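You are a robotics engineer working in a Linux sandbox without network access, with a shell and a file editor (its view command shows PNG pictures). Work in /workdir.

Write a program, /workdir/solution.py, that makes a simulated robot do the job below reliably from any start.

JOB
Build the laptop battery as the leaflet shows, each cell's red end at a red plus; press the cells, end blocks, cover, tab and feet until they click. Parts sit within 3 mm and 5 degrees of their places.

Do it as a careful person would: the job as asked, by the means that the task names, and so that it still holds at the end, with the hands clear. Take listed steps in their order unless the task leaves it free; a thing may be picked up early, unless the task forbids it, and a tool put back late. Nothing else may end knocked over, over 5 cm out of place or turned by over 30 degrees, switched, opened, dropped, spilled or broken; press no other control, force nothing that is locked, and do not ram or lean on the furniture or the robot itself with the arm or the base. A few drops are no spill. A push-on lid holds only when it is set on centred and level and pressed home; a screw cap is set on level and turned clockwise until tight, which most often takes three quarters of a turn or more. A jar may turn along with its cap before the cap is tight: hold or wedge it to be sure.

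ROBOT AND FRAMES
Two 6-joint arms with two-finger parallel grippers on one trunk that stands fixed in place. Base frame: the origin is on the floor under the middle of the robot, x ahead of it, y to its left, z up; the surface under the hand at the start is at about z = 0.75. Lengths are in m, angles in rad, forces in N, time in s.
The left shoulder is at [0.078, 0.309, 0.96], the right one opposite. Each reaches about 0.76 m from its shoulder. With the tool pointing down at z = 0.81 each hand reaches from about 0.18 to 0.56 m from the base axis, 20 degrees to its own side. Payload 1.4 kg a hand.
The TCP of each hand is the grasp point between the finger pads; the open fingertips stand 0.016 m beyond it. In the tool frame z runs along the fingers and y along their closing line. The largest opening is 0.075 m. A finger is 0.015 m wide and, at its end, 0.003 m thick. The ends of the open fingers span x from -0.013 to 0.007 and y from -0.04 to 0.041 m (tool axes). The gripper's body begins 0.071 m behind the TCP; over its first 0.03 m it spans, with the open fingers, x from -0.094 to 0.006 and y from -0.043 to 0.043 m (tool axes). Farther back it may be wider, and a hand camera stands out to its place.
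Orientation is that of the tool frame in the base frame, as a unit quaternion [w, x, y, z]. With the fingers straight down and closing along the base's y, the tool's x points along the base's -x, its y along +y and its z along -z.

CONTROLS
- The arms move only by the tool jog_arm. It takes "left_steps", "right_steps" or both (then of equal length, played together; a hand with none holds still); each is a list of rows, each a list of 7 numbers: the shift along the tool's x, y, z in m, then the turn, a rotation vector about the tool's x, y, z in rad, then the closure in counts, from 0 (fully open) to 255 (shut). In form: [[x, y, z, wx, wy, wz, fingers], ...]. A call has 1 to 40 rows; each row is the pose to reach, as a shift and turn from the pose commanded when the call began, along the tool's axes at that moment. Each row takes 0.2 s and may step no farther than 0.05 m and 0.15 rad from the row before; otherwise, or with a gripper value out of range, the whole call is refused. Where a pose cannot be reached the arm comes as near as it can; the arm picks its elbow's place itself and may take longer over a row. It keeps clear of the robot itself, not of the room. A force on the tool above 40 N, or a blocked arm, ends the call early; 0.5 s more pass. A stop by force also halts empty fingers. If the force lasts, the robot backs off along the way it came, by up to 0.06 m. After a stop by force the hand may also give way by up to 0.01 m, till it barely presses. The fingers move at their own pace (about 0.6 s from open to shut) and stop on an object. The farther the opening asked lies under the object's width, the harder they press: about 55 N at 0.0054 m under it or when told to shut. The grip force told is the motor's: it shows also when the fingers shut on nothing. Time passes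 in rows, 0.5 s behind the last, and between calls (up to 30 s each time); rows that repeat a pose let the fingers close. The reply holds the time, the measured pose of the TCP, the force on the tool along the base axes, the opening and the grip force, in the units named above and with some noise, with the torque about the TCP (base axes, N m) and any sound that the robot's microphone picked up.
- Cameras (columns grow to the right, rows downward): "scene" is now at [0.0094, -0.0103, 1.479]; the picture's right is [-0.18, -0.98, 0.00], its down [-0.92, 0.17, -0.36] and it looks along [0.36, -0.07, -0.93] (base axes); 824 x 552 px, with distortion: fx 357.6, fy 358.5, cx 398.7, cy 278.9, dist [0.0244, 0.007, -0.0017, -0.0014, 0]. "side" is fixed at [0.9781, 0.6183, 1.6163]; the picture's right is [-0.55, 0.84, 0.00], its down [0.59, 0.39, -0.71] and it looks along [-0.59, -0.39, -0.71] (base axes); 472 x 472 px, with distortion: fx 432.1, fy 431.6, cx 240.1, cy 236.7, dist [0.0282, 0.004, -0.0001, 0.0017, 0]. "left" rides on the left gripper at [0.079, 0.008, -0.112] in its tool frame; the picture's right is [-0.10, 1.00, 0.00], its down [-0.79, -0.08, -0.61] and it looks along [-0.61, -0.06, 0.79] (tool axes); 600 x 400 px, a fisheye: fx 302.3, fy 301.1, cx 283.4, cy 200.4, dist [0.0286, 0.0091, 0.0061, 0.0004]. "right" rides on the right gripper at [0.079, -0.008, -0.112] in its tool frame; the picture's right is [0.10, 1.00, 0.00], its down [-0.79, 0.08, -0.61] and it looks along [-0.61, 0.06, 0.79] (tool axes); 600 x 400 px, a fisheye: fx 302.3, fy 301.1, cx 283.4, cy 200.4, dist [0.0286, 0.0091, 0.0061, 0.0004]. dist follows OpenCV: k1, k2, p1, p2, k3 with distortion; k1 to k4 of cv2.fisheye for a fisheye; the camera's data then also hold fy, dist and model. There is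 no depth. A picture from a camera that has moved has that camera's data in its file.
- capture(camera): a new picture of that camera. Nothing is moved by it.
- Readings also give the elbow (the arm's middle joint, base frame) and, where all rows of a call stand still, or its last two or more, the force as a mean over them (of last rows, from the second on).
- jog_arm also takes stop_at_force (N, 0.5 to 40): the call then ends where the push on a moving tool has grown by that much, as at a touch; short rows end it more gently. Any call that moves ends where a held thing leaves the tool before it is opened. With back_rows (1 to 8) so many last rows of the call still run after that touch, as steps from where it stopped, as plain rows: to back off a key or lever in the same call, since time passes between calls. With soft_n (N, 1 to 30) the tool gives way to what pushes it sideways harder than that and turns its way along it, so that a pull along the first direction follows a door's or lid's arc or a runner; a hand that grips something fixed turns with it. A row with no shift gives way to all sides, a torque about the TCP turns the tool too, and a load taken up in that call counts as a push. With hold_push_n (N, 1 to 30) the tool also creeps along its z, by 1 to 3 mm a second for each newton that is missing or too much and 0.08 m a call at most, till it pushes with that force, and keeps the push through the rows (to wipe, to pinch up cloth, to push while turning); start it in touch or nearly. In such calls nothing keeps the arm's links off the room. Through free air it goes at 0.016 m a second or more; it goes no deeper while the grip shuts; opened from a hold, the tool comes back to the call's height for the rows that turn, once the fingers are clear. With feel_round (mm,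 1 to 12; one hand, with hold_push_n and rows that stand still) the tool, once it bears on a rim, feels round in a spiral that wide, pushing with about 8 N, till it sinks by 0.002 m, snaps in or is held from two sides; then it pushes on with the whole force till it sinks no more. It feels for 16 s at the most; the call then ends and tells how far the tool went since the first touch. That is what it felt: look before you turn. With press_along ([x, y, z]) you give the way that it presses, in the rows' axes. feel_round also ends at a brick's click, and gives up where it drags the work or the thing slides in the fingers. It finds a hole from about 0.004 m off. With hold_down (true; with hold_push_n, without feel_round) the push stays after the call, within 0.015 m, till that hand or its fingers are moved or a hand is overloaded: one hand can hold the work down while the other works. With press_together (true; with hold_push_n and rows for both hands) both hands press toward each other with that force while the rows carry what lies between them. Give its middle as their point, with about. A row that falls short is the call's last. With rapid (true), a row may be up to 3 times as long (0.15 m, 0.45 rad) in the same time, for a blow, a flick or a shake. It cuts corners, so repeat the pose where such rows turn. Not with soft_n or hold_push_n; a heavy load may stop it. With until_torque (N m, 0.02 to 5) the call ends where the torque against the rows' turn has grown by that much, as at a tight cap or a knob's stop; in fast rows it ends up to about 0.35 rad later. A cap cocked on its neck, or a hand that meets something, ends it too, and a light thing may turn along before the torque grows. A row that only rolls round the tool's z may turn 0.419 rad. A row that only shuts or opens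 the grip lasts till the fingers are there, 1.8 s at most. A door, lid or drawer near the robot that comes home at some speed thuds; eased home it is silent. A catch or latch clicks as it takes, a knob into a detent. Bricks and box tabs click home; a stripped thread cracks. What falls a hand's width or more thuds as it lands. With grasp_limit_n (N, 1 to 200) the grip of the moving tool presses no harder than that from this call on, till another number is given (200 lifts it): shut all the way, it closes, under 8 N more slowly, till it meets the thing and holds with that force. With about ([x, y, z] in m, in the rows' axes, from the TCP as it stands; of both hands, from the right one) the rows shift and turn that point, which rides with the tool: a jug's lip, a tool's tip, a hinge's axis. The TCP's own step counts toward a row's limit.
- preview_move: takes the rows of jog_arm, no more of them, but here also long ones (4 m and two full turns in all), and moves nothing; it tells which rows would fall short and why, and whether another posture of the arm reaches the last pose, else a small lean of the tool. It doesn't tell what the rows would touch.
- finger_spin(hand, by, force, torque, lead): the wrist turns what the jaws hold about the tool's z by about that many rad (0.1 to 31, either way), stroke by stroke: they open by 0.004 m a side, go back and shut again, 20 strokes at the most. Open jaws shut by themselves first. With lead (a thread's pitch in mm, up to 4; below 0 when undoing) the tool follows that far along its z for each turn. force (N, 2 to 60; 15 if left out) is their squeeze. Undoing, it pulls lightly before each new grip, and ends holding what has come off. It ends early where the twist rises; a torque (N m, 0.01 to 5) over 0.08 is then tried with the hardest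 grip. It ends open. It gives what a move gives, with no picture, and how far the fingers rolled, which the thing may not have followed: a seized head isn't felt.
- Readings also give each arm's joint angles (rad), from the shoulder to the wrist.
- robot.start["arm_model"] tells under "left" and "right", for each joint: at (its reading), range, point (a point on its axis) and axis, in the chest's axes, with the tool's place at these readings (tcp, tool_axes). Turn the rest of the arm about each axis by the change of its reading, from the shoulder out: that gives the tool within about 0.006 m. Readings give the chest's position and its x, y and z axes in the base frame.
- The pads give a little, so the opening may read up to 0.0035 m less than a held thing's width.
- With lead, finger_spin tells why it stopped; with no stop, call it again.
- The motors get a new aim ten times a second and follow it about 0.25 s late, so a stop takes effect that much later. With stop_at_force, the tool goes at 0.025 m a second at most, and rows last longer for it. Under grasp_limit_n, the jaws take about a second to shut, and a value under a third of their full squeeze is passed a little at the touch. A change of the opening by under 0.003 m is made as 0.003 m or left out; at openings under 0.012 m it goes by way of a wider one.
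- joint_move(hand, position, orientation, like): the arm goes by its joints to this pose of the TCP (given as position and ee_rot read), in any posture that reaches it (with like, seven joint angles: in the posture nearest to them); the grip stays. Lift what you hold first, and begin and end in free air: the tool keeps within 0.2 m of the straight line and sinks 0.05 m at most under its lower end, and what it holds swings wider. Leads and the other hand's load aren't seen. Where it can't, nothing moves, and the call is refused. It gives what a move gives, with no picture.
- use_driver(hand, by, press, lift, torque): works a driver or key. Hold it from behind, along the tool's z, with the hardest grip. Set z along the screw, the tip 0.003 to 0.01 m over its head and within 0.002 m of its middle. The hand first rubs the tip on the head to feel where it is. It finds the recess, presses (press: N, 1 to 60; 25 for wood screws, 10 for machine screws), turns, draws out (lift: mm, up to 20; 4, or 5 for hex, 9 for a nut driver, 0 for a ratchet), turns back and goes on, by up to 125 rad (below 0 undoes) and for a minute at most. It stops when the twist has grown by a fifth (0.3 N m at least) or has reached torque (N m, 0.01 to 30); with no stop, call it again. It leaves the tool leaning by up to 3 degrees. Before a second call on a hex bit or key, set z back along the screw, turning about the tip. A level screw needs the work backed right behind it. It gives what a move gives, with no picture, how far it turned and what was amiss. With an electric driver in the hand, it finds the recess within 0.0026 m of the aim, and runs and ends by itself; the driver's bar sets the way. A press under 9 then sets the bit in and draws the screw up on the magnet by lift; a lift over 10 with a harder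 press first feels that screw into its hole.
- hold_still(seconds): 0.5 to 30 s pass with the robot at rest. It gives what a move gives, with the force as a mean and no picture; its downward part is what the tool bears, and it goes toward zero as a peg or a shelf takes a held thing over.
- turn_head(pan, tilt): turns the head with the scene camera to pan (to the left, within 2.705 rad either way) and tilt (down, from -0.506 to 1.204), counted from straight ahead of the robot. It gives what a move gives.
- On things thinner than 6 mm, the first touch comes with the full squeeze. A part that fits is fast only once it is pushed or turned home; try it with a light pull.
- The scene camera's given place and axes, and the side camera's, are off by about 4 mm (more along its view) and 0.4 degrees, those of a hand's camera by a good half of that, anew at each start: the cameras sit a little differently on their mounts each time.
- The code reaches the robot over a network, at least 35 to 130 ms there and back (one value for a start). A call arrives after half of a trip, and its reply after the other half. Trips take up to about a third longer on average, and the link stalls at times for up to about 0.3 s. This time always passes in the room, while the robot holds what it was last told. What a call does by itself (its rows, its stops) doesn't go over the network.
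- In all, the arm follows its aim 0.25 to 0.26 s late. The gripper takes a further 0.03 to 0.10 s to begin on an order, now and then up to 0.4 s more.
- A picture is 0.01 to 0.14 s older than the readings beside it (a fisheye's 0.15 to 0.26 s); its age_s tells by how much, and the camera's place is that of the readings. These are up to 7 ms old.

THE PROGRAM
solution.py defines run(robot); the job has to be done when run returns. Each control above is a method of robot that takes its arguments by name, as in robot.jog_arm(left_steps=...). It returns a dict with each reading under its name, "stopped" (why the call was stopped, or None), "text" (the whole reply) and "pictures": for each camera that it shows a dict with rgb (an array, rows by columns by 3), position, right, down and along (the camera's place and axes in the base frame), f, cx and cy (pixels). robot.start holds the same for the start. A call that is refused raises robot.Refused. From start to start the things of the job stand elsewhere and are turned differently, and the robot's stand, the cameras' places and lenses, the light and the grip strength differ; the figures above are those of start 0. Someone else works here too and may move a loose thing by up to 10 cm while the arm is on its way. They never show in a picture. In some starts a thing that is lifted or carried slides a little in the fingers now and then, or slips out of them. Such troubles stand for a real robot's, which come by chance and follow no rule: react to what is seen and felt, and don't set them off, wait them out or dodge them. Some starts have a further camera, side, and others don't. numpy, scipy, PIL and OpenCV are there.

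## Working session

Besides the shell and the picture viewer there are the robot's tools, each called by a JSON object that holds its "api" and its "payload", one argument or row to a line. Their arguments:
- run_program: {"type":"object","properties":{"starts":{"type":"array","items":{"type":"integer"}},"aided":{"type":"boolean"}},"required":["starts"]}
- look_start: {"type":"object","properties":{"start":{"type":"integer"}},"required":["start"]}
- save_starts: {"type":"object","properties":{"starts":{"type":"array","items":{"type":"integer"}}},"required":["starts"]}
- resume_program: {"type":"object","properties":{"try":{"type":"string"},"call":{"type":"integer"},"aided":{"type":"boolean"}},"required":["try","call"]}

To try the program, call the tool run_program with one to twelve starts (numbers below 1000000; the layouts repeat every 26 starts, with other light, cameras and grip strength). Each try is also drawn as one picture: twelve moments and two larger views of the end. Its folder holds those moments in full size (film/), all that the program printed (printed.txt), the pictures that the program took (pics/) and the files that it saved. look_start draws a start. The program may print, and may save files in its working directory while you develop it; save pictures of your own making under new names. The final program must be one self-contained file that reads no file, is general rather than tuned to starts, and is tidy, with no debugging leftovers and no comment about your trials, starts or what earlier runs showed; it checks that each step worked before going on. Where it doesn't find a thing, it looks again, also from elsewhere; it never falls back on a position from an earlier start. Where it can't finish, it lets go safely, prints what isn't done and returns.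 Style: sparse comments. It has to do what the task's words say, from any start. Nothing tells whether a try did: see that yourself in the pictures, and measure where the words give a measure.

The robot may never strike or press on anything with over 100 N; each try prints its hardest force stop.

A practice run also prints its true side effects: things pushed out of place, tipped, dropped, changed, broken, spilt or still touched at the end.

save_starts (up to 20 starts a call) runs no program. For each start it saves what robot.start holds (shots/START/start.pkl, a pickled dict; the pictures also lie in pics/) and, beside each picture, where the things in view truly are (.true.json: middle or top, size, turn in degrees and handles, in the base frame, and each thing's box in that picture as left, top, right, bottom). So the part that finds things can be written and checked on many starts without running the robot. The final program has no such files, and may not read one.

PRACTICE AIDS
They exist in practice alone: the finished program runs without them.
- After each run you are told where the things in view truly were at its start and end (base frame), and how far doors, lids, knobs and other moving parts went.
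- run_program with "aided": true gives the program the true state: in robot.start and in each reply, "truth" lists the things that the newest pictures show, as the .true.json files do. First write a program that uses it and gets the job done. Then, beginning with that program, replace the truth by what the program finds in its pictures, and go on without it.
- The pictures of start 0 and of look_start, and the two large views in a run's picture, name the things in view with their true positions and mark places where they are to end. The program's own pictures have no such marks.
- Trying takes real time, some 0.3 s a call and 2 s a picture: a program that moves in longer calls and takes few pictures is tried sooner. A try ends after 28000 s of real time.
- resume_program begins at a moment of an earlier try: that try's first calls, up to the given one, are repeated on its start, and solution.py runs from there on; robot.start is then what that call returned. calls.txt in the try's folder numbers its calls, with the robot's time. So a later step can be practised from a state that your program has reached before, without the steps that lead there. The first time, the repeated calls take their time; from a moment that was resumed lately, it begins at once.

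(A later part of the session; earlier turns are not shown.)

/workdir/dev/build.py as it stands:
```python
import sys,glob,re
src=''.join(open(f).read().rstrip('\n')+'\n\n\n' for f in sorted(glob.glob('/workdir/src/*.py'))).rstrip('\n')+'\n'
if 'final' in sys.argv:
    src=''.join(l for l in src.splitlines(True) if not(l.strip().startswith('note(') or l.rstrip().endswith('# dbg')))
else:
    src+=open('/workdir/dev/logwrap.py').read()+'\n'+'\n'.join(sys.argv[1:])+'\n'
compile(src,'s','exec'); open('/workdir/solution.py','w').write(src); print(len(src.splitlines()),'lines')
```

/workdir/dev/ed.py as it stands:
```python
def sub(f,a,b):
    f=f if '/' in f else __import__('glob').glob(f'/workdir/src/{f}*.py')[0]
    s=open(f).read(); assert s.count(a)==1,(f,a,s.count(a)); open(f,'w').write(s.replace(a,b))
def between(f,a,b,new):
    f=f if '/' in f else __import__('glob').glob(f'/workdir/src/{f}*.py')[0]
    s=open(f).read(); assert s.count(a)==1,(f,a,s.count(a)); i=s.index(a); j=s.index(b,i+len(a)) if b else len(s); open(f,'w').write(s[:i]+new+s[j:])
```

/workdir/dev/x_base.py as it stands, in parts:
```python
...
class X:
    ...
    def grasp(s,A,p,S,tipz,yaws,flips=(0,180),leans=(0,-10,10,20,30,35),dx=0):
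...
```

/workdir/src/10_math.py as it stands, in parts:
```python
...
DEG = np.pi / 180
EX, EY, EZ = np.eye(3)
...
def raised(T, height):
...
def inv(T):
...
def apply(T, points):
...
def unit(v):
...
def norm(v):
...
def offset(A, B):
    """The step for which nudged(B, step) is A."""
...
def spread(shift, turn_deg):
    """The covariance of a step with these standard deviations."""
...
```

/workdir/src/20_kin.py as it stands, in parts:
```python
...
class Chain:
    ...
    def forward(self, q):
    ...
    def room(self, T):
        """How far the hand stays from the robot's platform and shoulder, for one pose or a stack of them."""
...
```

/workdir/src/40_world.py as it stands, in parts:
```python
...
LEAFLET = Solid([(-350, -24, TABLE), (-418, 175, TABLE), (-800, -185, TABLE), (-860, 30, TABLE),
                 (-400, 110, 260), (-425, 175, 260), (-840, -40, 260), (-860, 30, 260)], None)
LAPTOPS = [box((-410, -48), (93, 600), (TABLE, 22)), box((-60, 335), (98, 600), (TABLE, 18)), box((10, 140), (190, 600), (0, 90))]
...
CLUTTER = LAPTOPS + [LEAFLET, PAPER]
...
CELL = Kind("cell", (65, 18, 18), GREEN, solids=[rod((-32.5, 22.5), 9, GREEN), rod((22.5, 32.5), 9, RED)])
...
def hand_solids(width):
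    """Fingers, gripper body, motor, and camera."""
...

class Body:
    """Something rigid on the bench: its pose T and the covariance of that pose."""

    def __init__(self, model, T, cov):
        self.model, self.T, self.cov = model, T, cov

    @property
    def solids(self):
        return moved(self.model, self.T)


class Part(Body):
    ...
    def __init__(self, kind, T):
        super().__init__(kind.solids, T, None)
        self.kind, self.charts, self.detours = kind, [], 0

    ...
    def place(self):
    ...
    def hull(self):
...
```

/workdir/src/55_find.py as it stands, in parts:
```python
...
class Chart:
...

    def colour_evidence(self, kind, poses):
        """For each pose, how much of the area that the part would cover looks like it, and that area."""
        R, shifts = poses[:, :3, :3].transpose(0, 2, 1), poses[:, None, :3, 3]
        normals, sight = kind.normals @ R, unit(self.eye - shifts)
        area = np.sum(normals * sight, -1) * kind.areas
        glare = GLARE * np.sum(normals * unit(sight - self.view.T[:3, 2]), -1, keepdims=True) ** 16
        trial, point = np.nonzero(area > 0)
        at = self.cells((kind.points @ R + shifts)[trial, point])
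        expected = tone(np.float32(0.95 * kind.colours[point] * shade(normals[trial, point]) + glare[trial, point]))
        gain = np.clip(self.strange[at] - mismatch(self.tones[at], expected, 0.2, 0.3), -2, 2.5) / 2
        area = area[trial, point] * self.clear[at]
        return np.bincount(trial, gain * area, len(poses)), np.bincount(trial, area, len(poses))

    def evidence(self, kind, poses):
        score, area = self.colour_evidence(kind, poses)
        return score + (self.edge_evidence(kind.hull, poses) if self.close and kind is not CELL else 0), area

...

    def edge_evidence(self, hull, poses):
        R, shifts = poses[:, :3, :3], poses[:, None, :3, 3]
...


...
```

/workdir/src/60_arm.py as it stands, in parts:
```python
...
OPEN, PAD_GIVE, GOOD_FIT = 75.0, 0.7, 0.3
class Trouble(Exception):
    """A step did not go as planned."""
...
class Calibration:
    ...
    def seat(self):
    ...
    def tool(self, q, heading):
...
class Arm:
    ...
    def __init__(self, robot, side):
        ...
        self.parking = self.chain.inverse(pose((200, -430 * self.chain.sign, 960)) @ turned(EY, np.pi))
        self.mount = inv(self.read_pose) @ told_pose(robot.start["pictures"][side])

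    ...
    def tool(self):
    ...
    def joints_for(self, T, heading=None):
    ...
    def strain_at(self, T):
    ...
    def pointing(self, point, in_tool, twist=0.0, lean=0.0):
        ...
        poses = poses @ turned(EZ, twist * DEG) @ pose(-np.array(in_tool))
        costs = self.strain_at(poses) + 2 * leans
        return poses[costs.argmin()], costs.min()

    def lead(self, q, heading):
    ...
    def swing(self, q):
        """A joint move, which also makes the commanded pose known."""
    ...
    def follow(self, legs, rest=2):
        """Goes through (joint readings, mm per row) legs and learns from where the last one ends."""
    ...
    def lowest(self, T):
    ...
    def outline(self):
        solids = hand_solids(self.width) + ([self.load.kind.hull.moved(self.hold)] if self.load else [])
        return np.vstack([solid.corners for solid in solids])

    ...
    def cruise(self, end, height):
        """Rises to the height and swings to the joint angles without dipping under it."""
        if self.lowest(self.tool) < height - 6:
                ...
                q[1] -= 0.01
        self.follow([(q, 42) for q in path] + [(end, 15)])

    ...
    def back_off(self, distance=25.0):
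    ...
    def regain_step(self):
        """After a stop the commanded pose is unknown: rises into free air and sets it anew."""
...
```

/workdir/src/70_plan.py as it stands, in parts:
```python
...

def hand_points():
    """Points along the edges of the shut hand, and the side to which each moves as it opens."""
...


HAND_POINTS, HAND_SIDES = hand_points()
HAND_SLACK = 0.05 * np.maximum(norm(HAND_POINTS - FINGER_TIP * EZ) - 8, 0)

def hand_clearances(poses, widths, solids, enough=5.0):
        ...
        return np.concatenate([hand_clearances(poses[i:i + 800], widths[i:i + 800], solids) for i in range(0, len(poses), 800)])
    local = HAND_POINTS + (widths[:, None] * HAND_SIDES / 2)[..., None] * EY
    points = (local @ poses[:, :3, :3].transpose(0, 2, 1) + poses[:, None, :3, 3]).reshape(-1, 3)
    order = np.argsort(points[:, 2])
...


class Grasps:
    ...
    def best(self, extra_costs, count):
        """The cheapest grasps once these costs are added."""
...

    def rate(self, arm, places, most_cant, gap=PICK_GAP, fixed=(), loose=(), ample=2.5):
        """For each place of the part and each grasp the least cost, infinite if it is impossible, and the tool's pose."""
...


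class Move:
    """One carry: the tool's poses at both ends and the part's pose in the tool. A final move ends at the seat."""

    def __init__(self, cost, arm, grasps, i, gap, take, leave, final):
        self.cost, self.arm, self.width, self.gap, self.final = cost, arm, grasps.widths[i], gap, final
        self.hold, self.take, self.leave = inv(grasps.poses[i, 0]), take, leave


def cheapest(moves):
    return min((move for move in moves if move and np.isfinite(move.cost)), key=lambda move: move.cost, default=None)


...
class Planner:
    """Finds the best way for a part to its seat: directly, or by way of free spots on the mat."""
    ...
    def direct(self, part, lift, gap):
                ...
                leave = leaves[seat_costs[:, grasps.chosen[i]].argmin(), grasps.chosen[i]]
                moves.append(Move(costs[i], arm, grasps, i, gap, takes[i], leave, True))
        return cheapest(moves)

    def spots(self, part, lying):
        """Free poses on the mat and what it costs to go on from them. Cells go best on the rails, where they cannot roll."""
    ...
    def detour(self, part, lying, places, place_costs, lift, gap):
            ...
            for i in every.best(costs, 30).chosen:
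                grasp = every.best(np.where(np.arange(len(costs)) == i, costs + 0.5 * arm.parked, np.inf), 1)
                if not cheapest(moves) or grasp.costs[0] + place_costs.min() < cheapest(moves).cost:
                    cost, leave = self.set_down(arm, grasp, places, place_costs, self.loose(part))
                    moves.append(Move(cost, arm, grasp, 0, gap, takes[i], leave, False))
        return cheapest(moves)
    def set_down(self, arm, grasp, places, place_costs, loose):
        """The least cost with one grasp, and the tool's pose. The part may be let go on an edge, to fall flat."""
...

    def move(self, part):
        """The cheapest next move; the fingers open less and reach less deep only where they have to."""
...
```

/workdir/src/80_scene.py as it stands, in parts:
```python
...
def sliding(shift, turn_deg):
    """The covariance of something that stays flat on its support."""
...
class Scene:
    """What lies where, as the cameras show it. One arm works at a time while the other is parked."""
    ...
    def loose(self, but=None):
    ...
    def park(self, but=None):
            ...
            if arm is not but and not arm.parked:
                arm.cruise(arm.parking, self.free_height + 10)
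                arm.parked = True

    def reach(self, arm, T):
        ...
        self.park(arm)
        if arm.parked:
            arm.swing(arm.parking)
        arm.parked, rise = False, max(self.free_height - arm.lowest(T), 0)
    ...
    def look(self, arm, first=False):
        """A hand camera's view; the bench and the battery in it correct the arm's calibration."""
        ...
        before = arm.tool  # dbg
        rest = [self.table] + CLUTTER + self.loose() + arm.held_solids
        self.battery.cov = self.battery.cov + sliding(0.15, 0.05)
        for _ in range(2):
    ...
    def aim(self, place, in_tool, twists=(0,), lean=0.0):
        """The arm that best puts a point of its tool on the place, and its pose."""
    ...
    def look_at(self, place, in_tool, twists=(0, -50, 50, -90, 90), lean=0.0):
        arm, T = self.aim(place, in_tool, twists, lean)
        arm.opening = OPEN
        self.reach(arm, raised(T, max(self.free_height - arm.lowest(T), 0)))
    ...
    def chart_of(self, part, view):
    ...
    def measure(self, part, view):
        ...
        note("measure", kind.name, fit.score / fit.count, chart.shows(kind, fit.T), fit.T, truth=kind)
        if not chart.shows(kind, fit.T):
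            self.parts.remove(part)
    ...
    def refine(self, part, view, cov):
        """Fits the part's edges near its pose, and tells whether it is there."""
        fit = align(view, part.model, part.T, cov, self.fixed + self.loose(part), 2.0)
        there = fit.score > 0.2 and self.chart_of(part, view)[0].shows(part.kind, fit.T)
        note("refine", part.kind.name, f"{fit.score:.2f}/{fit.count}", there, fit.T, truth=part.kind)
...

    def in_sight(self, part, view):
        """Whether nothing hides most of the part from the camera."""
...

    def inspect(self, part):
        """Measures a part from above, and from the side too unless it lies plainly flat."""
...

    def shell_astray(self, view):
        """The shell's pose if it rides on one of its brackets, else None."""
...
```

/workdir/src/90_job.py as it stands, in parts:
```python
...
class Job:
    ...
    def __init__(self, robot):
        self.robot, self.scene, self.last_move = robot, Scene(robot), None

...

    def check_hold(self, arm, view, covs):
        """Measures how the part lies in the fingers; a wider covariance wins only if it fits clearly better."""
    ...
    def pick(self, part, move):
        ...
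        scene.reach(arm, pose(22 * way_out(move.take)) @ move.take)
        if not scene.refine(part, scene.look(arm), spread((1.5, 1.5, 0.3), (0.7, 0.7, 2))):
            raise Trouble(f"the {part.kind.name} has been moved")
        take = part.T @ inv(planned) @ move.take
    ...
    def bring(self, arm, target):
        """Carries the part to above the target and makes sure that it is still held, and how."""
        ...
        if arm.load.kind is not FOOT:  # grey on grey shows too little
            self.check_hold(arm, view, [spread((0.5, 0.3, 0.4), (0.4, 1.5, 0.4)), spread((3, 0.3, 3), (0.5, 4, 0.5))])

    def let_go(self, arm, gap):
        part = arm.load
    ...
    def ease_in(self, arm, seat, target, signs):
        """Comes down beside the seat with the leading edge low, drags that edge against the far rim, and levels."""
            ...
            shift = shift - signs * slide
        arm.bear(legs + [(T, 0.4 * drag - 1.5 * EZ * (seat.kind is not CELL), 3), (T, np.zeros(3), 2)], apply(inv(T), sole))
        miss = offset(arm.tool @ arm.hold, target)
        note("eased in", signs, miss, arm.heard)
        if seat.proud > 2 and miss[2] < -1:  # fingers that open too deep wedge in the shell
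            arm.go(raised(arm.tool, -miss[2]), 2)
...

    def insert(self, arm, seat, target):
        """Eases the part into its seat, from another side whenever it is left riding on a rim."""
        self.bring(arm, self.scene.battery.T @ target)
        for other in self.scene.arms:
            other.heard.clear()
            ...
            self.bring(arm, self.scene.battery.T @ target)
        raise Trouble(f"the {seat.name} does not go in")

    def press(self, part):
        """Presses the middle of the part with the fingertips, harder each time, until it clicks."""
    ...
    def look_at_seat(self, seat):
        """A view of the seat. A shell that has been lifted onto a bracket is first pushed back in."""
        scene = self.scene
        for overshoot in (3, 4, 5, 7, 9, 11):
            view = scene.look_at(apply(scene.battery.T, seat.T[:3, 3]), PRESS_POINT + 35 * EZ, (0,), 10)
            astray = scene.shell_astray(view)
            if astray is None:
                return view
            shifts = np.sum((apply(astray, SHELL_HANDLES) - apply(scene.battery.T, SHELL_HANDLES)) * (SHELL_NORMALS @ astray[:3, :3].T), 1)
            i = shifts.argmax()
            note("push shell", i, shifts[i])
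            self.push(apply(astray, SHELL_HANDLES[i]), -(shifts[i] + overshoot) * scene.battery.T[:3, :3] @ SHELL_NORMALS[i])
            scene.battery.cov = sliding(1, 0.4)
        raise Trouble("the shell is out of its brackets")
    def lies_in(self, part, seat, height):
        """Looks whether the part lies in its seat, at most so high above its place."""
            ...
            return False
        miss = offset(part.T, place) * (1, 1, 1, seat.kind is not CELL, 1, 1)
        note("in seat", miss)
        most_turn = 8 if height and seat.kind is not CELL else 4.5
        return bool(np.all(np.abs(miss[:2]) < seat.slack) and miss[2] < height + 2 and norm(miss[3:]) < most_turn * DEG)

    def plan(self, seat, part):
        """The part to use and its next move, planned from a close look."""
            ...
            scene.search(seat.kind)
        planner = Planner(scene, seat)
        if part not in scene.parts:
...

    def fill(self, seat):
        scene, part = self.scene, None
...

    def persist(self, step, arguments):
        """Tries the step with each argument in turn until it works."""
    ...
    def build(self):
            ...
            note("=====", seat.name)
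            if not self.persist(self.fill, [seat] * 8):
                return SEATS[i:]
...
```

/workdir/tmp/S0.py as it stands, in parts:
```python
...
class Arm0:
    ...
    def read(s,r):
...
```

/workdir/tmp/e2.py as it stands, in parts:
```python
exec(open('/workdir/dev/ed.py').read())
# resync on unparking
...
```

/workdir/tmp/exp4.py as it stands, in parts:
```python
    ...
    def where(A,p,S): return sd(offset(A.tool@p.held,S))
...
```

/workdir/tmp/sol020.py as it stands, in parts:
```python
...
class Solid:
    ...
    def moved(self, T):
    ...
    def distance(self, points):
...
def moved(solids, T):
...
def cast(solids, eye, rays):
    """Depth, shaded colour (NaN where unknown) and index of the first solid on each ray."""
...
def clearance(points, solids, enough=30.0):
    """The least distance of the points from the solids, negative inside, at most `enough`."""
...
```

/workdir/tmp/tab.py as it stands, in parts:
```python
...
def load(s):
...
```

View /workdir/tmp/o1.png

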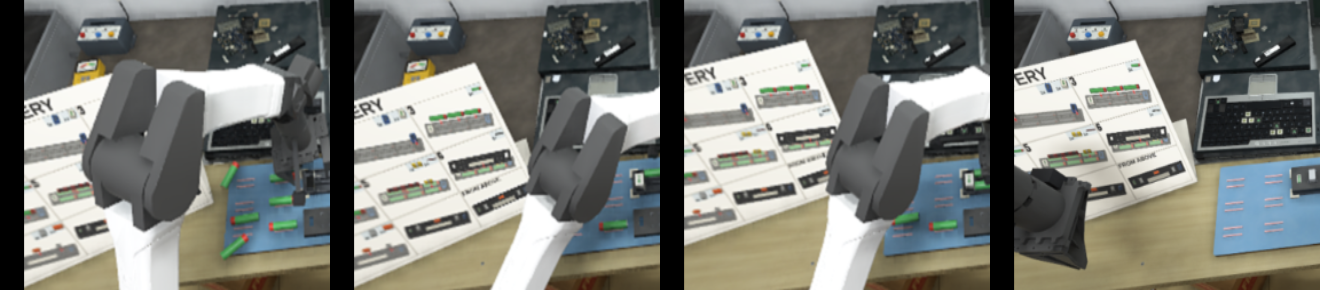

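```bash
cd /workdir && cat > tmp/e3.py <<'EOF'
exec(open('/workdir/dev/ed.py').read())
# hand points move to the world section
s=open('/workdir/src/70_plan.py').read(); i=s.index('def hand_points'); j=s.index('HAND_SLACK =')
hp=s[i:j]; open('/workdir/src/70_plan.py','w').write(s[:i].rstrip('\n')+'\n'+s[j:])
sub('40','class Body:',hp+'''

def hand_outline(width):
    return HAND_POINTS + np.multiply.outer(width, HAND_SIDES / 2)[..., None] * EY


class Body:''')
sub('70','''    local = HAND_POINTS + (widths[:, None] * HAND_SIDES / 2)[..., None] * EY
    points = (local @''','''    points = (hand_outline(widths) @''')
between('60','        solids = hand_solids(self.width) + ([','\n    @property\n    def held_solids','''        held = [apply(self.hold, self.load.kind.hull.corners)] if self.load else []
        return np.vstack([hand_outline(max(self.width, self.opening)), *held])
''')
between('60','''        """Rises to the height and swings''','        self.follow([(q, 42)','''        """Rises to the height and swings to the joint angles, over what is low and round the leaflet."""
        if self.lowest(self.tool) < height - 6:
            self.follow([(self.joints_for(raised(self.tool, height - self.lowest(self.tool))), 20)], rest=0)
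        outline, path = self.outline, np.linspace(self.q, end, 3 + int(np.abs(end - self.q).max() / 0.11))[1:-1]
        for q in path:
            for _ in range(50):
                points = apply(self.calibration.tool(q, self.heading), outline)
                if LEAFLET.distance(points).min() < 30:
                    q[0] -= 0.01
                elif points[:, 2].min() < height - 3 or min(clearance(points, LAPTOPS), self.chain.room(self.chain.forward(q))) < 14:
                    q[1] -= 0.01
                else:
                    break
''')
sub('60','''        costs = self.strain_at(poses) + 2 * leans
''','''        costs = self.strain_at(poses) + 2 * leans
        costs[[LEAFLET.distance(apply(T, hand_outline(OPEN))).min() < 10 for T in poses]] = np.inf
''')
sub('60','''        self.mount = inv(''','''        self.ready = np.r_[0.1 * self.chain.sign, self.parking[1:]]
        self.mount = inv(''')
sub('80','''                arm.cruise(arm.parking, self.free_height + 10)
''','''                arm.cruise(arm.ready, self.free_height + 10)
                arm.swing(arm.parking)
''')
sub('80','''        if arm.parked:
            arm.swing(arm.parking)''','''        if arm.parked:
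            arm.swing(arm.ready)''')
sub('80','''        arm, T = self.aim(place, in_tool, twists, lean)
        arm.opening = OPEN''','''        arm, T = self.aim(np.r_[max(place[0], -275), place[1:]], in_tool, twists, lean)
        arm.opening = OPEN''')
between('80','    def in_sight','    def inspect','''    def shows(self, chart, part, T):
        """Whether the part shows at that pose, so far as nothing hides it."""
        sight = apply(T, part.kind.points) - chart.eye
        return chart.shows(part.kind, T, cast(self.fixed + self.loose(part), chart.eye, unit(sight))[0] > norm(sight) - 3)

''')
sub('80','there = fit.score > 0.2 and self.chart_of(part, view)[0].shows(part.kind, fit.T)','there = fit.score > 0.38 or fit.score > 0.2 and self.shows(self.chart_of(part, view)[0], part, fit.T)')
sub('80','        if not chart.shows(kind, fit.T):','        if not (chart.shows(kind, fit.T) or over_battery and self.shows(chart, part, fit.T)):')
sub('55','def colour_evidence(self, kind, poses):','def colour_evidence(self, kind, poses, visible=True):')
sub('55','area = np.sum(normals * sight, -1) * kind.areas','area = np.sum(normals * sight, -1) * kind.areas * visible')
between('55','    def evidence(self','    def edge_evidence','''    def evidence(self, kind, poses, visible=True):
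        score, area = self.colour_evidence(kind, poses, visible)
        return score + (self.edge_evidence(kind.hull, poses) if self.close and kind is not CELL else 0), area

    def shows(self, kind, T, visible=True):
        (colour,), (area,) = self.colour_evidence(kind, T[None], visible)
        area = max(area, np.sum(kind.areas * visible) / 20 + kind.areas.sum() / 20)
        return colour > 0.1 * area and self.evidence(kind, T[None], visible)[0][0] > 0.3 * area

''')
sub('40','self.kind, self.charts, self.detours = kind, [], 0','self.kind, self.charts, self.detours, self.missed = kind, [], 0, False')
sub('90','''        if not scene.refine(part, scene.look(arm), spread((1.5, 1.5, 0.3), (0.7, 0.7, 2))):
            raise Trouble(f"the {part.kind.name} has been moved")''','''        part.missed = not scene.refine(part, scene.look(arm), spread((1.5, 1.5, 0.3), (0.7, 0.7, 2))) and not part.missed
        if part.missed:
            raise Trouble(f"the {part.kind.name} is not under the fingers")''')
between('90','        if seat.proud > 2 and miss[2] < -1:','\n    def insert','''        return self.clicked or bool(np.all(np.abs(miss[:2]) < np.add(seat.slack, 0.5)) and miss[2] < (1.7 if seat.clicks else 2.5))
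''')
sub('90','1.5 * EZ * (seat.kind is not CELL), 3)','1.5 * EZ * (seat.proud < 2), 3)')
sub('90','most_turn = 8 if height and seat.kind is not CELL else 4.5','most_turn = (np.inf, 2.8, 6) if seat.kind is CELL else 8 if height else 4')
sub('90','and norm(miss[3:]) < most_turn * DEG)','and np.all(np.abs(miss[3:]) / DEG < most_turn))')
sub('90','miss = offset(part.T, place) * (1, 1, 1, seat.kind is not CELL, 1, 1)','miss = offset(part.T, place)')
# moves keep their grasp
between('70','class Move:','\n\ndef cheapest','''class Move:
    """One carry: the tool's poses at both ends and the part's pose in the tool. A final move ends at the seat."""

    def __init__(self, cost, arm, grasp, gap, take, leave, final):
        self.cost, self.arm, self.grasp, self.width, self.gap, self.final = cost, arm, grasp, grasp.widths[0], gap, final
        self.hold, self.take, self.leave = inv(grasp.poses[0, 0]), take, leave
''')
sub('70','''    def rate(self''','''    def only(self, i, extra_cost=0.0):
        return self.best(np.where(np.arange(len(self.costs)) == i, extra_cost, np.inf), 1)

    def rate(self''')
sub('70','Move(costs[i], arm, grasps, i, gap','Move(costs[i], arm, grasps.only(i), gap')
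sub('70','grasp = every.best(np.where(np.arange(len(costs)) == i, costs + 0.5 * arm.parked, np.inf), 1)','grasp = every.only(i, costs[i] + 0.5 * arm.parked)')
sub('70','Move(cost, arm, grasp, 0, gap','Move(cost, arm, grasp, gap')
sub('70','''    def move(self, part):''','''    def aside(self, part, move):
        """The tool's pose at which to get rid of a part that is already in the hand."""
        places, costs = self.spots(part, move.grasp.lying)
        cost, leave = self.set_down(move.arm, move.grasp, places, costs, self.loose()) if len(places) else (np.inf, None)
        return leave if np.isfinite(cost) else move.take

    def move(self, part):''')
between('90','    def fill(self','    def persist','''    def fetch(self, seat):
        """Carries a part to its seat, with as many changes of grasp as that takes."""
        part = None
        while True:
            part, move = self.plan(seat, part)
            target, battery = move.leave @ move.hold, self.scene.battery.T
            self.pick(part, move)
            if move.final:
                self.insert(move.arm, seat, inv(battery) @ target)
                return part
            part.detours += 1
            self.set_down(move.arm, target)

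    def settle(self, part, seat):
        """Presses the part home if it has to click, and tells whether it is seated."""
        if not seat.clicks:
            return self.lies_in(part, seat, 0)
        if not self.clicked and self.lies_in(part, seat, seat.proud):
            self.press(part)
        return self.clicked

    def fill(self, seat, attempt):
        scene = self.scene
        part = next((part for part in scene.parts if part.kind is seat.kind and norm(part.place - seat.T[:3, 3]) < 14), None)
        if attempt and not part:
            self.look_at_seat(seat)
        if not (part and self.settle(part, seat)):
            part = self.fetch(seat)
            if not self.settle(part, seat):
                raise Trouble(f"the {seat.name} is not seated")
        scene.parts.remove(part)
        scene.wanted.remove(seat.kind)
        scene.battery.model = scene.battery.model + moved(seat.kind.solids, seat.T)
        self.forget_sounds()

    def recover(self):
        """Brings the arms back under control and puts down whatever they hold."""
        for arm in self.scene.arms:
            if not arm.parked:
                arm.regain_step()
            if arm.load and abs(arm.width + PAD_GIVE - self.last_move.width) > 4:
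                arm.load = None
            if arm.load:
                self.set_down(arm, self.planner.aside(arm.load, self.last_move) @ arm.hold)

''')
sub('90','self.robot, self.scene, self.last_move = robot, Scene(robot), None','self.robot, self.scene, self.planner, self.last_move = robot, Scene(robot), None, None')
sub('90','planner = Planner(scene, seat)','self.planner = planner = Planner(scene, seat)')
sub('90','self.persist(self.fill, [seat] * 8)','self.persist(functools.partial(self.fill, seat), range(10))')
between('90','''        self.bring(arm, self.scene.battery.T @ target)
        for other''','        raise Trouble(f"the {seat.name} does not go in")','''        scene = self.scene
        self.forget_sounds()
        for signs in seat.signs:
            if scene.shell_astray(self.bring(arm, scene.battery.T @ target), arm.held_solids) is not None:
                break
            went_in = self.ease_in(arm, seat, scene.battery.T @ target, np.array(signs))
            scene.battery.cov = scene.battery.cov + sliding(0.6, 0.2)
            if went_in:
                return self.let_go(arm, 9 if seat.clicks else 3.2)
            arm.back_off(15)
''')
sub('90','''(0.5, 4, 0.5))])
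''','''(0.5, 4, 0.5))])
        return view
''')
sub('90','''    def check_hold(''','''    def forget_sounds(self):
        for arm in self.scene.arms:
            arm.heard.clear()

    def check_hold(''')
sub('80','def shell_astray(self, view):','def shell_astray(self, view, held=()):')
sub('80','''        rest = [self.table] + CLUTTER + self.loose()
''','''        rest = [self.table, *CLUTTER, *self.loose(), *held]
''')
EOF
python3 tmp/e3.py && python3 dev/build.py
```

```text
1888 lines
```

{"api": "run_program", "payload": {
  "starts": [0,3,8,2,4,14],
  "aided": true
}}

```text
start 0: the program ran to its end; ended at 767 s after 427 calls; force stops 1, the hardest at 51 N; side effects: none; picture: runs/025_start0/film.png
truly, at the start (base frame, m): red protection board middle [0.422, -0.228, 0.769], turned -153.0 degrees; yellow thermal cutout middle [0.471, -0.338, 0.754], turned 88.0 degrees; green round cell middle [0.431, 0.255, 0.769], turned -104.0 degrees; green round cell middle [0.408, 0.162, 0.769], turned 76.0 degrees; green round cell middle [0.488, 0.241, 0.769], turned 76.0 degrees; green round cell middle [0.464, 0.148, 0.769], turned -104.0 degrees; green round cell middle [0.544, 0.227, 0.769], turned -104.0 degrees; green round cell middle [0.52, 0.134, 0.769], turned -104.0 degrees; blue contact block middle [0.337, -0.332, 0.767], turned 153.0 degrees; white charge gauge middle [0.326, -0.382, 0.757], turned -95.0 degrees; black battery cover middle [0.314, -0.025, 0.768], turned -103.0 degrees; orange release tab middle [0.241, -0.318, 0.763], turned 23.0 degrees; grey battery foot middle [0.523, -0.031, 0.765], turned -21.0 degrees; grey battery foot middle [0.297, -0.249, 0.765], turned -88.0 degrees; battery mat board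 middle [0.42, -0.029, 0.758], turned -104.0 degrees; grey battery shell middle [0.459, -0.038, 0.768], turned -104.0 degrees
truly, at the end (base frame, m): red protection board middle [0.466, -0.01, 0.772], turned -104.0 degrees; yellow thermal cutout middle [0.443, -0.105, 0.772], turned 76.0 degrees; green round cell middle [0.458, 0.032, 0.772], turned -104.0 degrees; green round cell middle [0.459, -0.11, 0.773], turned -104.0 degrees; green round cell middle [0.475, -0.043, 0.772], turned -105.0 degrees; green round cell middle [0.492, 0.024, 0.772], turned -105.0 degrees; green round cell middle [0.425, -0.102, 0.772], turned -105.0 degrees; green round cell middle [0.442, -0.035, 0.773], turned -105.0 degrees; blue contact block middle [0.431, -0.151, 0.773], turned -104.0 degrees; white charge gauge middle [0.487, 0.073, 0.773], turned 76.0 degrees; black battery cover middle [0.459, -0.039, 0.779], turned -104.0 degrees; orange release tab middle [0.471, -0.042, 0.79], turned -104.0 degrees; grey battery foot middle [0.439, -0.118, 0.79], turned -105.0 degrees; grey battery foot middle [0.478, 0.041, 0.79], turned -104.0 degrees; copper heat sink middle [0.563, -0.305, 0.766], turned -106.0 degrees; fan wheel middle [0.546, -0.354, 0.766], turned to -0.0 degrees (shut 0.0, open 360.0)
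truly, parts that move: fan wheel turns from 0 (shut) to 360 (open) degrees: -0 at the start, -0 to -0 on the way, -0 at the end; f five key slides from 0 (shut) to 2 (open) mm: -0 at the start, -0 to -0 on the way, -0 at the end; f four key slides from 0 (shut) to 2 (open) mm: -0 at the start, -0 to -0 on the way, -0 at the end; louder button slides from 0 (shut) to 1 (open) mm: -0 at the start, -0 to -0 on the way, -0 at the end; quieter button slides from 0 (shut) to 1 (open) mm: -0 at the start, -0 to -0 on the way, -0 at the end; f one key slides from 0 (shut) to 2 (open) mm: -0 at the start, -0 to -0 on the way, -0 at the end; f two key slides from 0 (shut) to 2 (open) mm: -0 at the start, -0 to -0 on the way, -0 at the end; front right heat sink screw turns from 0 (shut) to 2320 (open) degrees: 0 at the start, 0 to 0 on the way, 0 at the end
The battery is built.
calls 427 sim s 767 MB 173 real s 768 cpu s 48

start 3: the program ran to its end; ended at 768 s after 419 calls; force stops 1, the hardest at 40 N; side effects: none; picture: runs/025_start3/film.png
truly, at the start (base frame, m): red protection board middle [0.476, -0.202, 0.769], turned -86.0 degrees; yellow thermal cutout middle [0.361, -0.244, 0.759], turned -62.0 degrees; green round cell middle [0.343, 0.296, 0.769], turned -82.0 degrees; green round cell middle [0.356, 0.201, 0.769], turned 98.0 degrees; green round cell middle [0.4, 0.304, 0.769], turned 98.0 degrees; green round cell middle [0.414, 0.209, 0.769], turned -82.0 degrees; green round cell middle [0.458, 0.312, 0.769], turned -82.0 degrees; green round cell middle [0.493, 0.233, 0.769], turned 119.0 degrees; blue contact block middle [0.388, -0.354, 0.757], turned 178.0 degrees; white charge gauge middle [0.463, -0.319, 0.757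], turned 176.0 degrees; black battery cover middle [0.356, 0.005, 0.768], turned 106.0 degrees; orange release tab middle [0.407, -0.158, 0.765], turned -77.0 degrees; grey battery foot middle [0.56, -0.033, 0.762], turned 99.0 degrees; grey battery foot middle [0.368, -0.167, 0.765], turned -87.0 degrees; battery mat board middle [0.439, 0.029, 0.758], turned -82.0 degrees; grey battery shell middle [0.479, 0.034, 0.768], turned -82.0 degrees
truly, at the end (base frame, m): red protection board middle [0.474, 0.064, 0.772], turned 98.0 degrees; yellow thermal cutout middle [0.487, -0.033, 0.772], turned -82.0 degrees; green round cell middle [0.496, 0.037, 0.772], turned -82.0 degrees; green round cell middle [0.462, 0.032, 0.772], turned -82.0 degrees; green round cell middle [0.505, -0.032, 0.772], turned -83.0 degrees; green round cell middle [0.486, 0.105, 0.772], turned -82.0 degrees; green round cell middle [0.452, 0.1, 0.772], turned -82.0 degrees; green round cell middle [0.471, -0.036, 0.772], turned -82.0 degrees; blue contact block middle [0.495, -0.08, 0.773], turned 98.0 degrees; white charge gauge middle [0.463, 0.149, 0.773], turned -82.0 degrees; black battery cover middle [0.479, 0.034, 0.779], turned -82.0 degrees; orange release tab middle [0.492, 0.036, 0.79], turned -82.0 degrees; grey battery foot middle [0.49, -0.047, 0.79], turned 98.0 degrees; grey battery foot middle [0.468, 0.116, 0.79], turned -83.0 degrees; battery leaflet middle [0.397, 0.614, 0.883], turned -62.0 degrees; top key middle [0.548, 0.406, 0.774], slid to -0.0 (shut 0.0, open 0.002)
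truly, parts that move: top key slides from 0 (shut) to 2 (open) mm: -0 at the start, -0 to -0 on the way, -0 at the end; prt key slides from 0 (shut) to 2 (open) mm: -0 at the start, -0 to -0 on the way, -0 at the end; scr key slides from 0 (shut) to 2 (open) mm: -0 at the start, -0 to -0 on the way, -0 at the end; f five key slides from 0 (shut) to 2 (open) mm: -0 at the start, -0 to -0 on the way, -0 at the end; f four key slides from 0 (shut) to 2 (open) mm: -0 at the start, -0 to -0 on the way, -0 at the end; louder button slides from 0 (shut) to 1 (open) mm: -0 at the start, -0 to -0 on the way, -0 at the end; quieter button slides from 0 (shut) to 1 (open) mm: -0 at the start, -0 to -0 on the way, -0 at the end; fan wheel turns from 0 (shut) to 360 (open) degrees: -0 at the start, -0 to -0 on the way, -0 at the end
The battery is built.
calls 419 sim s 768 MB 165 real s 780 cpu s 42

start 8: the program ran to its end; ended at 785 s after 439 calls; force stops 1, the hardest at 41 N; side effects: none; picture: runs/025_start8/film.png
truly, at the start (base frame, m): red protection board middle [0.556, -0.22, 0.769], turned -114.0 degrees; yellow thermal cutout middle [0.369, -0.302, 0.759], turned 151.0 degrees; green round cell middle [0.404, 0.321, 0.769], turned 105.0 degrees; green round cell middle [0.436, 0.227, 0.769], turned 86.0 degrees; green round cell middle [0.5, 0.319, 0.769], turned 86.0 degrees; green round cell middle [0.493, 0.223, 0.769], turned -94.0 degrees; green round cell middle [0.615, 0.317, 0.759], turned 84.0 degrees; green round cell middle [0.551, 0.219, 0.769], turned -94.0 degrees; blue contact block middle [0.363, -0.259, 0.767], turned 170.0 degrees; white charge gauge middle [0.487, -0.337, 0.757], turned 37.0 degrees;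 black battery cover middle [0.423, 0.046, 0.768], turned -94.0 degrees; orange release tab middle [0.345, 0.034, 0.755], turned 92.0 degrees; grey battery foot middle [0.351, -0.18, 0.762], turned 70.0 degrees; grey battery foot middle [0.478, -0.184, 0.765], turned 109.0 degrees; battery mat board middle [0.481, 0.042, 0.758], turned -94.0 degrees; grey battery shell middle [0.521, 0.039, 0.768], turned -94.0 degrees
truly, at the end (base frame, m): red protection board middle [0.524, 0.069, 0.772], turned -94.0 degrees; yellow thermal cutout middle [0.516, -0.029, 0.772], turned 86.0 degrees; green round cell middle [0.504, 0.041, 0.772], turned -95.0 degrees; green round cell middle [0.509, 0.11, 0.772], turned -94.0 degrees; green round cell middle [0.539, 0.038, 0.772], turned -95.0 degrees; green round cell middle [0.543, 0.107, 0.772], turned -94.0 degrees; green round cell middle [0.5, -0.028, 0.772], turned -95.0 degrees; green round cell middle [0.534, -0.031, 0.772], turned -95.0 degrees; blue contact block middle [0.514, -0.076, 0.773], turned 86.0 degrees; white charge gauge middle [0.529, 0.155, 0.773], turned 85.0 degrees; black battery cover middle [0.522, 0.039, 0.779], turned -94.0 degrees; orange release tab middle [0.534, 0.039, 0.79], turned 86.0 degrees; grey battery foot middle [0.527, 0.121, 0.79], turned 87.0 degrees; grey battery foot middle [0.516, -0.042, 0.79], turned 85.0 degrees; battery leaflet middle [0.56, 0.623, 0.883], turned -74.0 degrees
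truly, parts that move: f five key slides from 0 (shut) to 2 (open) mm: -0 at the start, -0 to -0 on the way, -0 at the end; louder button slides from 0 (shut) to 1 (open) mm: -0 at the start, -0 to -0 on the way, -0 at the end; quieter button slides from 0 (shut) to 1 (open) mm: -0 at the start, -0 to -0 on the way, -0 at the end; fan wheel turns from 0 (shut) to 360 (open) degrees: -0 at the start, -0 to -0 on the way, -0 at the end; f two key slides from 0 (shut) to 2 (open) mm: -0 at the start, -0 to -0 on the way, -0 at the end; f one key slides from 0 (shut) to 2 (open) mm: -0 at the start, -0 to -0 on the way, -0 at the end; mute button slides from 0 (shut) to 1 (open) mm: -0 at the start, -0 to -0 on the way, -0 at the end; power button slides from 0 (shut) to 1 (open) mm: -0 at the start, -0 to -0 on the way, -0 at the end
Trouble: the cell 4 is not seated
Trouble: the right foot is not seated
The battery is built.
calls 439 sim s 785 MB 176 real s 775 cpu s 45

start 2: the program ran to its end; ended at 1320 s after 737 calls; force stops 0; side effects: none; picture: runs/025_start2/film.png
truly, at the start (base frame, m): red protection board middle [0.461, -0.287, 0.766], turned 68.0 degrees; yellow thermal cutout middle [0.428, -0.191, 0.769], turned 147.0 degrees; green round cell middle [0.328, 0.338, 0.769], turned -89.0 degrees; green round cell middle [0.33, 0.242, 0.769], turned 91.0 degrees; green round cell middle [0.386, 0.339, 0.769], turned 91.0 degrees; green round cell middle [0.369, 0.245, 0.769], turned -83.0 degrees; green round cell middle [0.444, 0.341, 0.769], turned -89.0 degrees; green round cell middle [0.446, 0.245, 0.769], turned -89.0 degrees; blue contact block middle [0.512, -0.178, 0.764], turned 142.0 degrees; white charge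 gauge middle [0.345, -0.285, 0.76], turned 63.0 degrees; black battery cover middle [0.335, 0.06, 0.768], turned -89.0 degrees; orange release tab middle [0.266, 0.067, 0.757], turned 116.0 degrees; grey battery foot middle [0.306, -0.119, 0.765], turned -5.0 degrees; grey battery foot middle [0.377, -0.21, 0.765], turned -139.0 degrees; battery mat board middle [0.393, 0.061, 0.758], turned -89.0 degrees; grey battery shell middle [0.433, 0.062, 0.768], turned -89.0 degrees
truly, at the end (base frame, m): red protection board middle [0.431, 0.093, 0.772], turned 91.0 degrees; yellow thermal cutout middle [0.434, -0.005, 0.772], turned 91.0 degrees; green round cell middle [0.415, 0.063, 0.772], turned -89.0 degrees; green round cell middle [0.413, 0.132, 0.772], turned -89.0 degrees; green round cell middle [0.451, -0.005, 0.772], turned -89.0 degrees; green round cell middle [0.447, 0.133, 0.772], turned -89.0 degrees; green round cell middle [0.416, -0.006, 0.772], turned -89.0 degrees; green round cell middle [0.449, 0.064, 0.772], turned -89.0 degrees; blue contact block middle [0.435, -0.052, 0.773], turned 93.0 degrees; white charge gauge middle [0.429, 0.179, 0.773], turned -89.0 degrees; black battery cover middle [0.432, 0.063, 0.779], turned -89.0 degrees; orange release tab middle [0.445, 0.063, 0.789], turned -88.0 degrees; grey battery foot middle [0.43, 0.145, 0.79], turned 92.0 degrees; grey battery foot middle [0.434, -0.019, 0.79], turned -89.0 degrees; battery leaflet middle [0.418, 0.647, 0.883], turned -69.0 degrees; top key middle [0.543, 0.423, 0.774], slid to -0.0 (shut 0.0, open 0.002)
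truly, parts that move: top key slides from 0 (shut) to 2 (open) mm: -0 at the start, -0 to -0 on the way, -0 at the end; num key slides from 0 (shut) to 2 (open) mm: -0 at the start, -0 to -0 on the way, -0 at the end; scr key slides from 0 (shut) to 2 (open) mm: -0 at the start, -0 to -0 on the way, -0 at the end; f five key slides from 0 (shut) to 2 (open) mm: -0 at the start, -0 to -0 on the way, -0 at the end; f four key slides from 0 (shut) to 2 (open) mm: -0 at the start, -0 to -0 on the way, -0 at the end; louder button slides from 0 (shut) to 1 (open) mm: -0 at the start, -0 to -0 on the way, -0 at the end; quieter button slides from 0 (shut) to 1 (open) mm: -0 at the start, -0 to -0 on the way, -0 at the end; fan wheel turns from 0 (shut) to 360 (open) degrees: -0 at the start, -0 to -0 on the way, -0 at the end
Trouble: the cell 6 is not seated
Trouble: the grasp of the cell failed
Trouble: the tab is not seated
Trouble: the tab is not seated
Trouble: the tab is not seated
Trouble: the tab is not seated
Trouble: the grasp of the tab failed
Trouble: the tab is not seated
Trouble: the tab is not seated
Trouble: the tab is not seated
Trouble: the tab is not seated
Trouble: the grasp of the tab failed
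Not done: tab
calls 737 sim s 1320 MB 185 real s 1470 cpu s 90

start 4: the program ran to its end; ended at 1683 s after 893 calls; force stops 4, the hardest at 54 N; side effects: none; picture: runs/025_start4/film.png
truly, at the start (base frame, m): red protection board middle [0.629, -0.16, 0.769], turned -89.0 degrees; yellow thermal cutout middle [0.578, -0.222, 0.769], turned -21.0 degrees; green round cell middle [0.396, 0.284, 0.769], turned -76.0 degrees; green round cell middle [0.418, 0.19, 0.769], turned 104.0 degrees; green round cell middle [0.452, 0.297, 0.769], turned 104.0 degrees; green round cell middle [0.475, 0.204, 0.769], turned -76.0 degrees; green round cell middle [0.54, 0.33, 0.769], turned -109.0 degrees; green round cell middle [0.531, 0.217, 0.769], turned -76.0 degrees; blue contact block middle [0.411, -0.064, 0.762], turned -104.0 degrees; white charge gauge middle [0.476, -0.178, 0.767], turned 107.0 degrees; black battery cover middle [0.461, 0.013, 0.768], turned -76.0 degrees; orange release tab middle [0.559, -0.338, 0.755], turned -18.0 degrees; grey battery foot middle [0.651, -0.004, 0.758], turned -80.0 degrees; grey battery foot middle [0.686, -0.316, 0.755], turned -133.0 degrees; battery leaflet middle [0.419, 0.605, 0.883], turned -56.0 degrees; ins key middle [0.599, 0.362, 0.774], slid to -0.0 (shut 0.0, open 0.002)
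truly, at the end (base frame, m): red protection board middle [0.55, 0.067, 0.772], turned 103.0 degrees; yellow thermal cutout middle [0.573, -0.028, 0.772], turned -77.0 degrees; green round cell middle [0.574, 0.041, 0.772], turned -77.0 degrees; green round cell middle [0.557, -0.034, 0.772], turned -76.0 degrees; green round cell middle [0.524, 0.1, 0.772], turned -77.0 degrees; green round cell middle [0.558, 0.109, 0.772], turned -77.0 degrees; green round cell middle [0.54, 0.033, 0.772], turned -76.0 degrees; green round cell middle [0.59, -0.026, 0.772], turned -75.0 degrees; blue contact block middle [0.584, -0.075, 0.773], turned -76.0 degrees; white charge gauge middle [0.53, 0.15, 0.773], turned 103.0 degrees; black battery cover middle [0.557, 0.037, 0.779], turned -76.0 degrees; orange release tab middle [0.559, -0.338, 0.755], turned -18.0 degrees; grey battery foot middle [0.546, -0.099, 0.769], turned 14.0 degrees; grey battery foot middle [0.538, 0.117, 0.79], turned 104.0 degrees; battery leaflet middle [0.419, 0.605, 0.883], turned -56.0 degrees; top key middle [0.589, 0.413, 0.774], slid to -0.0 (shut 0.0, open 0.002)
truly, parts that move: ins key slides from 0 (shut) to 2 (open) mm: -0 at the start, -0 to -0 on the way, -0 at the end; top key slides from 0 (shut) to 2 (open) mm: -0 at the start, -0 to -0 on the way, -0 at the end; brk key slides from 0 (shut) to 2 (open) mm: -0 at the start, -0 to -0 on the way, -0 at the end; f five key slides from 0 (shut) to 2 (open) mm: -0 at the start, -0 to -0 on the way, -0 at the end; f four key slides from 0 (shut) to 2 (open) mm: -0 at the start, -0 to -0 on the way, -0 at the end; louder button slides from 0 (shut) to 1 (open) mm: -0 at the start, -0 to -0 on the way, -0 at the end; quieter button slides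 from 0 (shut) to 1 (open) mm: -0 at the start, -0 to -0 on the way, -0 at the end; f one key slides from 0 (shut) to 2 (open) mm: -0 at the start, -0 to -0 on the way, -0 at the end
Trouble: the gauge is not under the fingers
Trouble: the gauge does not go in
Trouble: the block is not under the fingers
Trouble: the contact block does not go in
Trouble: the cell 3 is not seated
Trouble: the board does not go in
Trouble: something is in the way of the right hand
Trouble: something is in the way of the right hand
Trouble: something is in the way of the right hand
Trouble: something is in the way of the right hand
Trouble: something is in the way of the right hand
Trouble: the foot is not under the fingers
Trouble: the right foot is not seated
Trouble: something is in the way of the right hand
Trouble: the foot is not under the fingers
Trouble: the right foot is not seated
Trouble: there is no way to grasp the foot
Trouble: there is no way to grasp the foot
Trouble: there is no way to grasp the foot
Trouble: there is no way to grasp the foot
Trouble: there is no way to grasp the foot
Trouble: there is no way to grasp the foot
Not done: right foot, tab
calls 893 sim s 1683 MB 196 real s 1705 cpu s 122

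start 14: the program ran to its end; ended at 859 s after 440 calls; force stops 0; side effects: none; picture: runs/025_start14/film.png
truly, at the start (base frame, m): red protection board middle [0.297, -0.252, 0.759], turned 84.0 degrees; yellow thermal cutout middle [0.298, -0.091, 0.759], turned -59.0 degrees; green round cell middle [0.323, 0.259, 0.769], turned 60.0 degrees; green round cell middle [0.365, 0.184, 0.769], turned 89.0 degrees; green round cell middle [0.396, 0.279, 0.771], turned 44.0 degrees; green round cell middle [0.423, 0.182, 0.769], turned -91.0 degrees; green round cell middle [0.483, 0.277, 0.769], turned -91.0 degrees; green round cell middle [0.481, 0.181, 0.769], turned -91.0 degrees; blue contact block middle [0.377, -0.342, 0.76], turned -70.0 degrees; white charge gauge middle [0.536, -0.135, 0.76], turned -2.0 degrees; black battery cover middle [0.36, 0.002, 0.768], turned -91.0 degrees; orange release tab middle [0.298, -0.377, 0.755], turned -72.0 degrees; grey battery foot middle [0.445, -0.201, 0.765], turned 154.0 degrees; grey battery foot middle [0.396, -0.178, 0.765], turned -134.0 degrees; battery mat board middle [0.418, 0.001, 0.758], turned -91.0 degrees; grey battery shell middle [0.458, 0.0, 0.768], turned -91.0 degrees
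truly, at the end (base frame, m): red protection board middle [0.459, 0.03, 0.772], turned 89.0 degrees; yellow thermal cutout middle [0.457, -0.068, 0.772], turned -91.0 degrees; green round cell middle [0.474, -0.069, 0.772], turned -91.0 degrees; green round cell middle [0.441, 0.0, 0.772], turned -91.0 degrees; green round cell middle [0.443, 0.069, 0.772], turned -92.0 degrees; green round cell middle [0.478, 0.069, 0.772], turned -92.0 degrees; green round cell middle [0.44, -0.068, 0.772], turned -92.0 degrees; green round cell middle [0.476, 0.0, 0.772], turned -91.0 degrees; blue contact block middle [0.456, -0.115, 0.773], turned 88.0 degrees; white charge gauge middle [0.461, 0.116, 0.773], turned -92.0 degrees; black battery cover middle [0.459, 0.0, 0.779], turned -91.0 degrees; orange release tab middle [0.472, 0.0, 0.79], turned 88.0 degrees; grey battery foot middle [0.457, -0.082, 0.79], turned -92.0 degrees; grey battery foot middle [0.46, 0.082, 0.79], turned -92.0 degrees; battery leaflet middle [0.472, 0.585, 0.883], turned -71.0 degrees; top key middle [0.587, 0.355, 0.774], slid to -0.0 (shut 0.0, open 0.002)
truly, parts that move: top key slides from 0 (shut) to 2 (open) mm: -0 at the start, -0 to -0 on the way, -0 at the end; prt key slides from 0 (shut) to 2 (open) mm: -0 at the start, -0 to -0 on the way, -0 at the end; power button slides from 0 (shut) to 1 (open) mm: -0 at the start, -0 to -0 on the way, -0 at the end; f five key slides from 0 (shut) to 2 (open) mm: -0 at the start, -0 to -0 on the way, -0 at the end; louder button slides from 0 (shut) to 1 (open) mm: -0 at the start, -0 to -0 on the way, -0 at the end; quieter button slides from 0 (shut) to 1 (open) mm: -0 at the start, -0 to -0 on the way, -0 at the end; fan wheel turns from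 0 (shut) to 360 (open) degrees: -0 at the start, -0 to -0 on the way, -0 at the end; front left heat sink screw turns from 0 (shut) to 2320 (open) degrees: 0 at the start, 0 to 0 on the way, 0 at the end
The battery is built.
calls 440 sim s 858 MB 173 real s 852 cpu s 67
```

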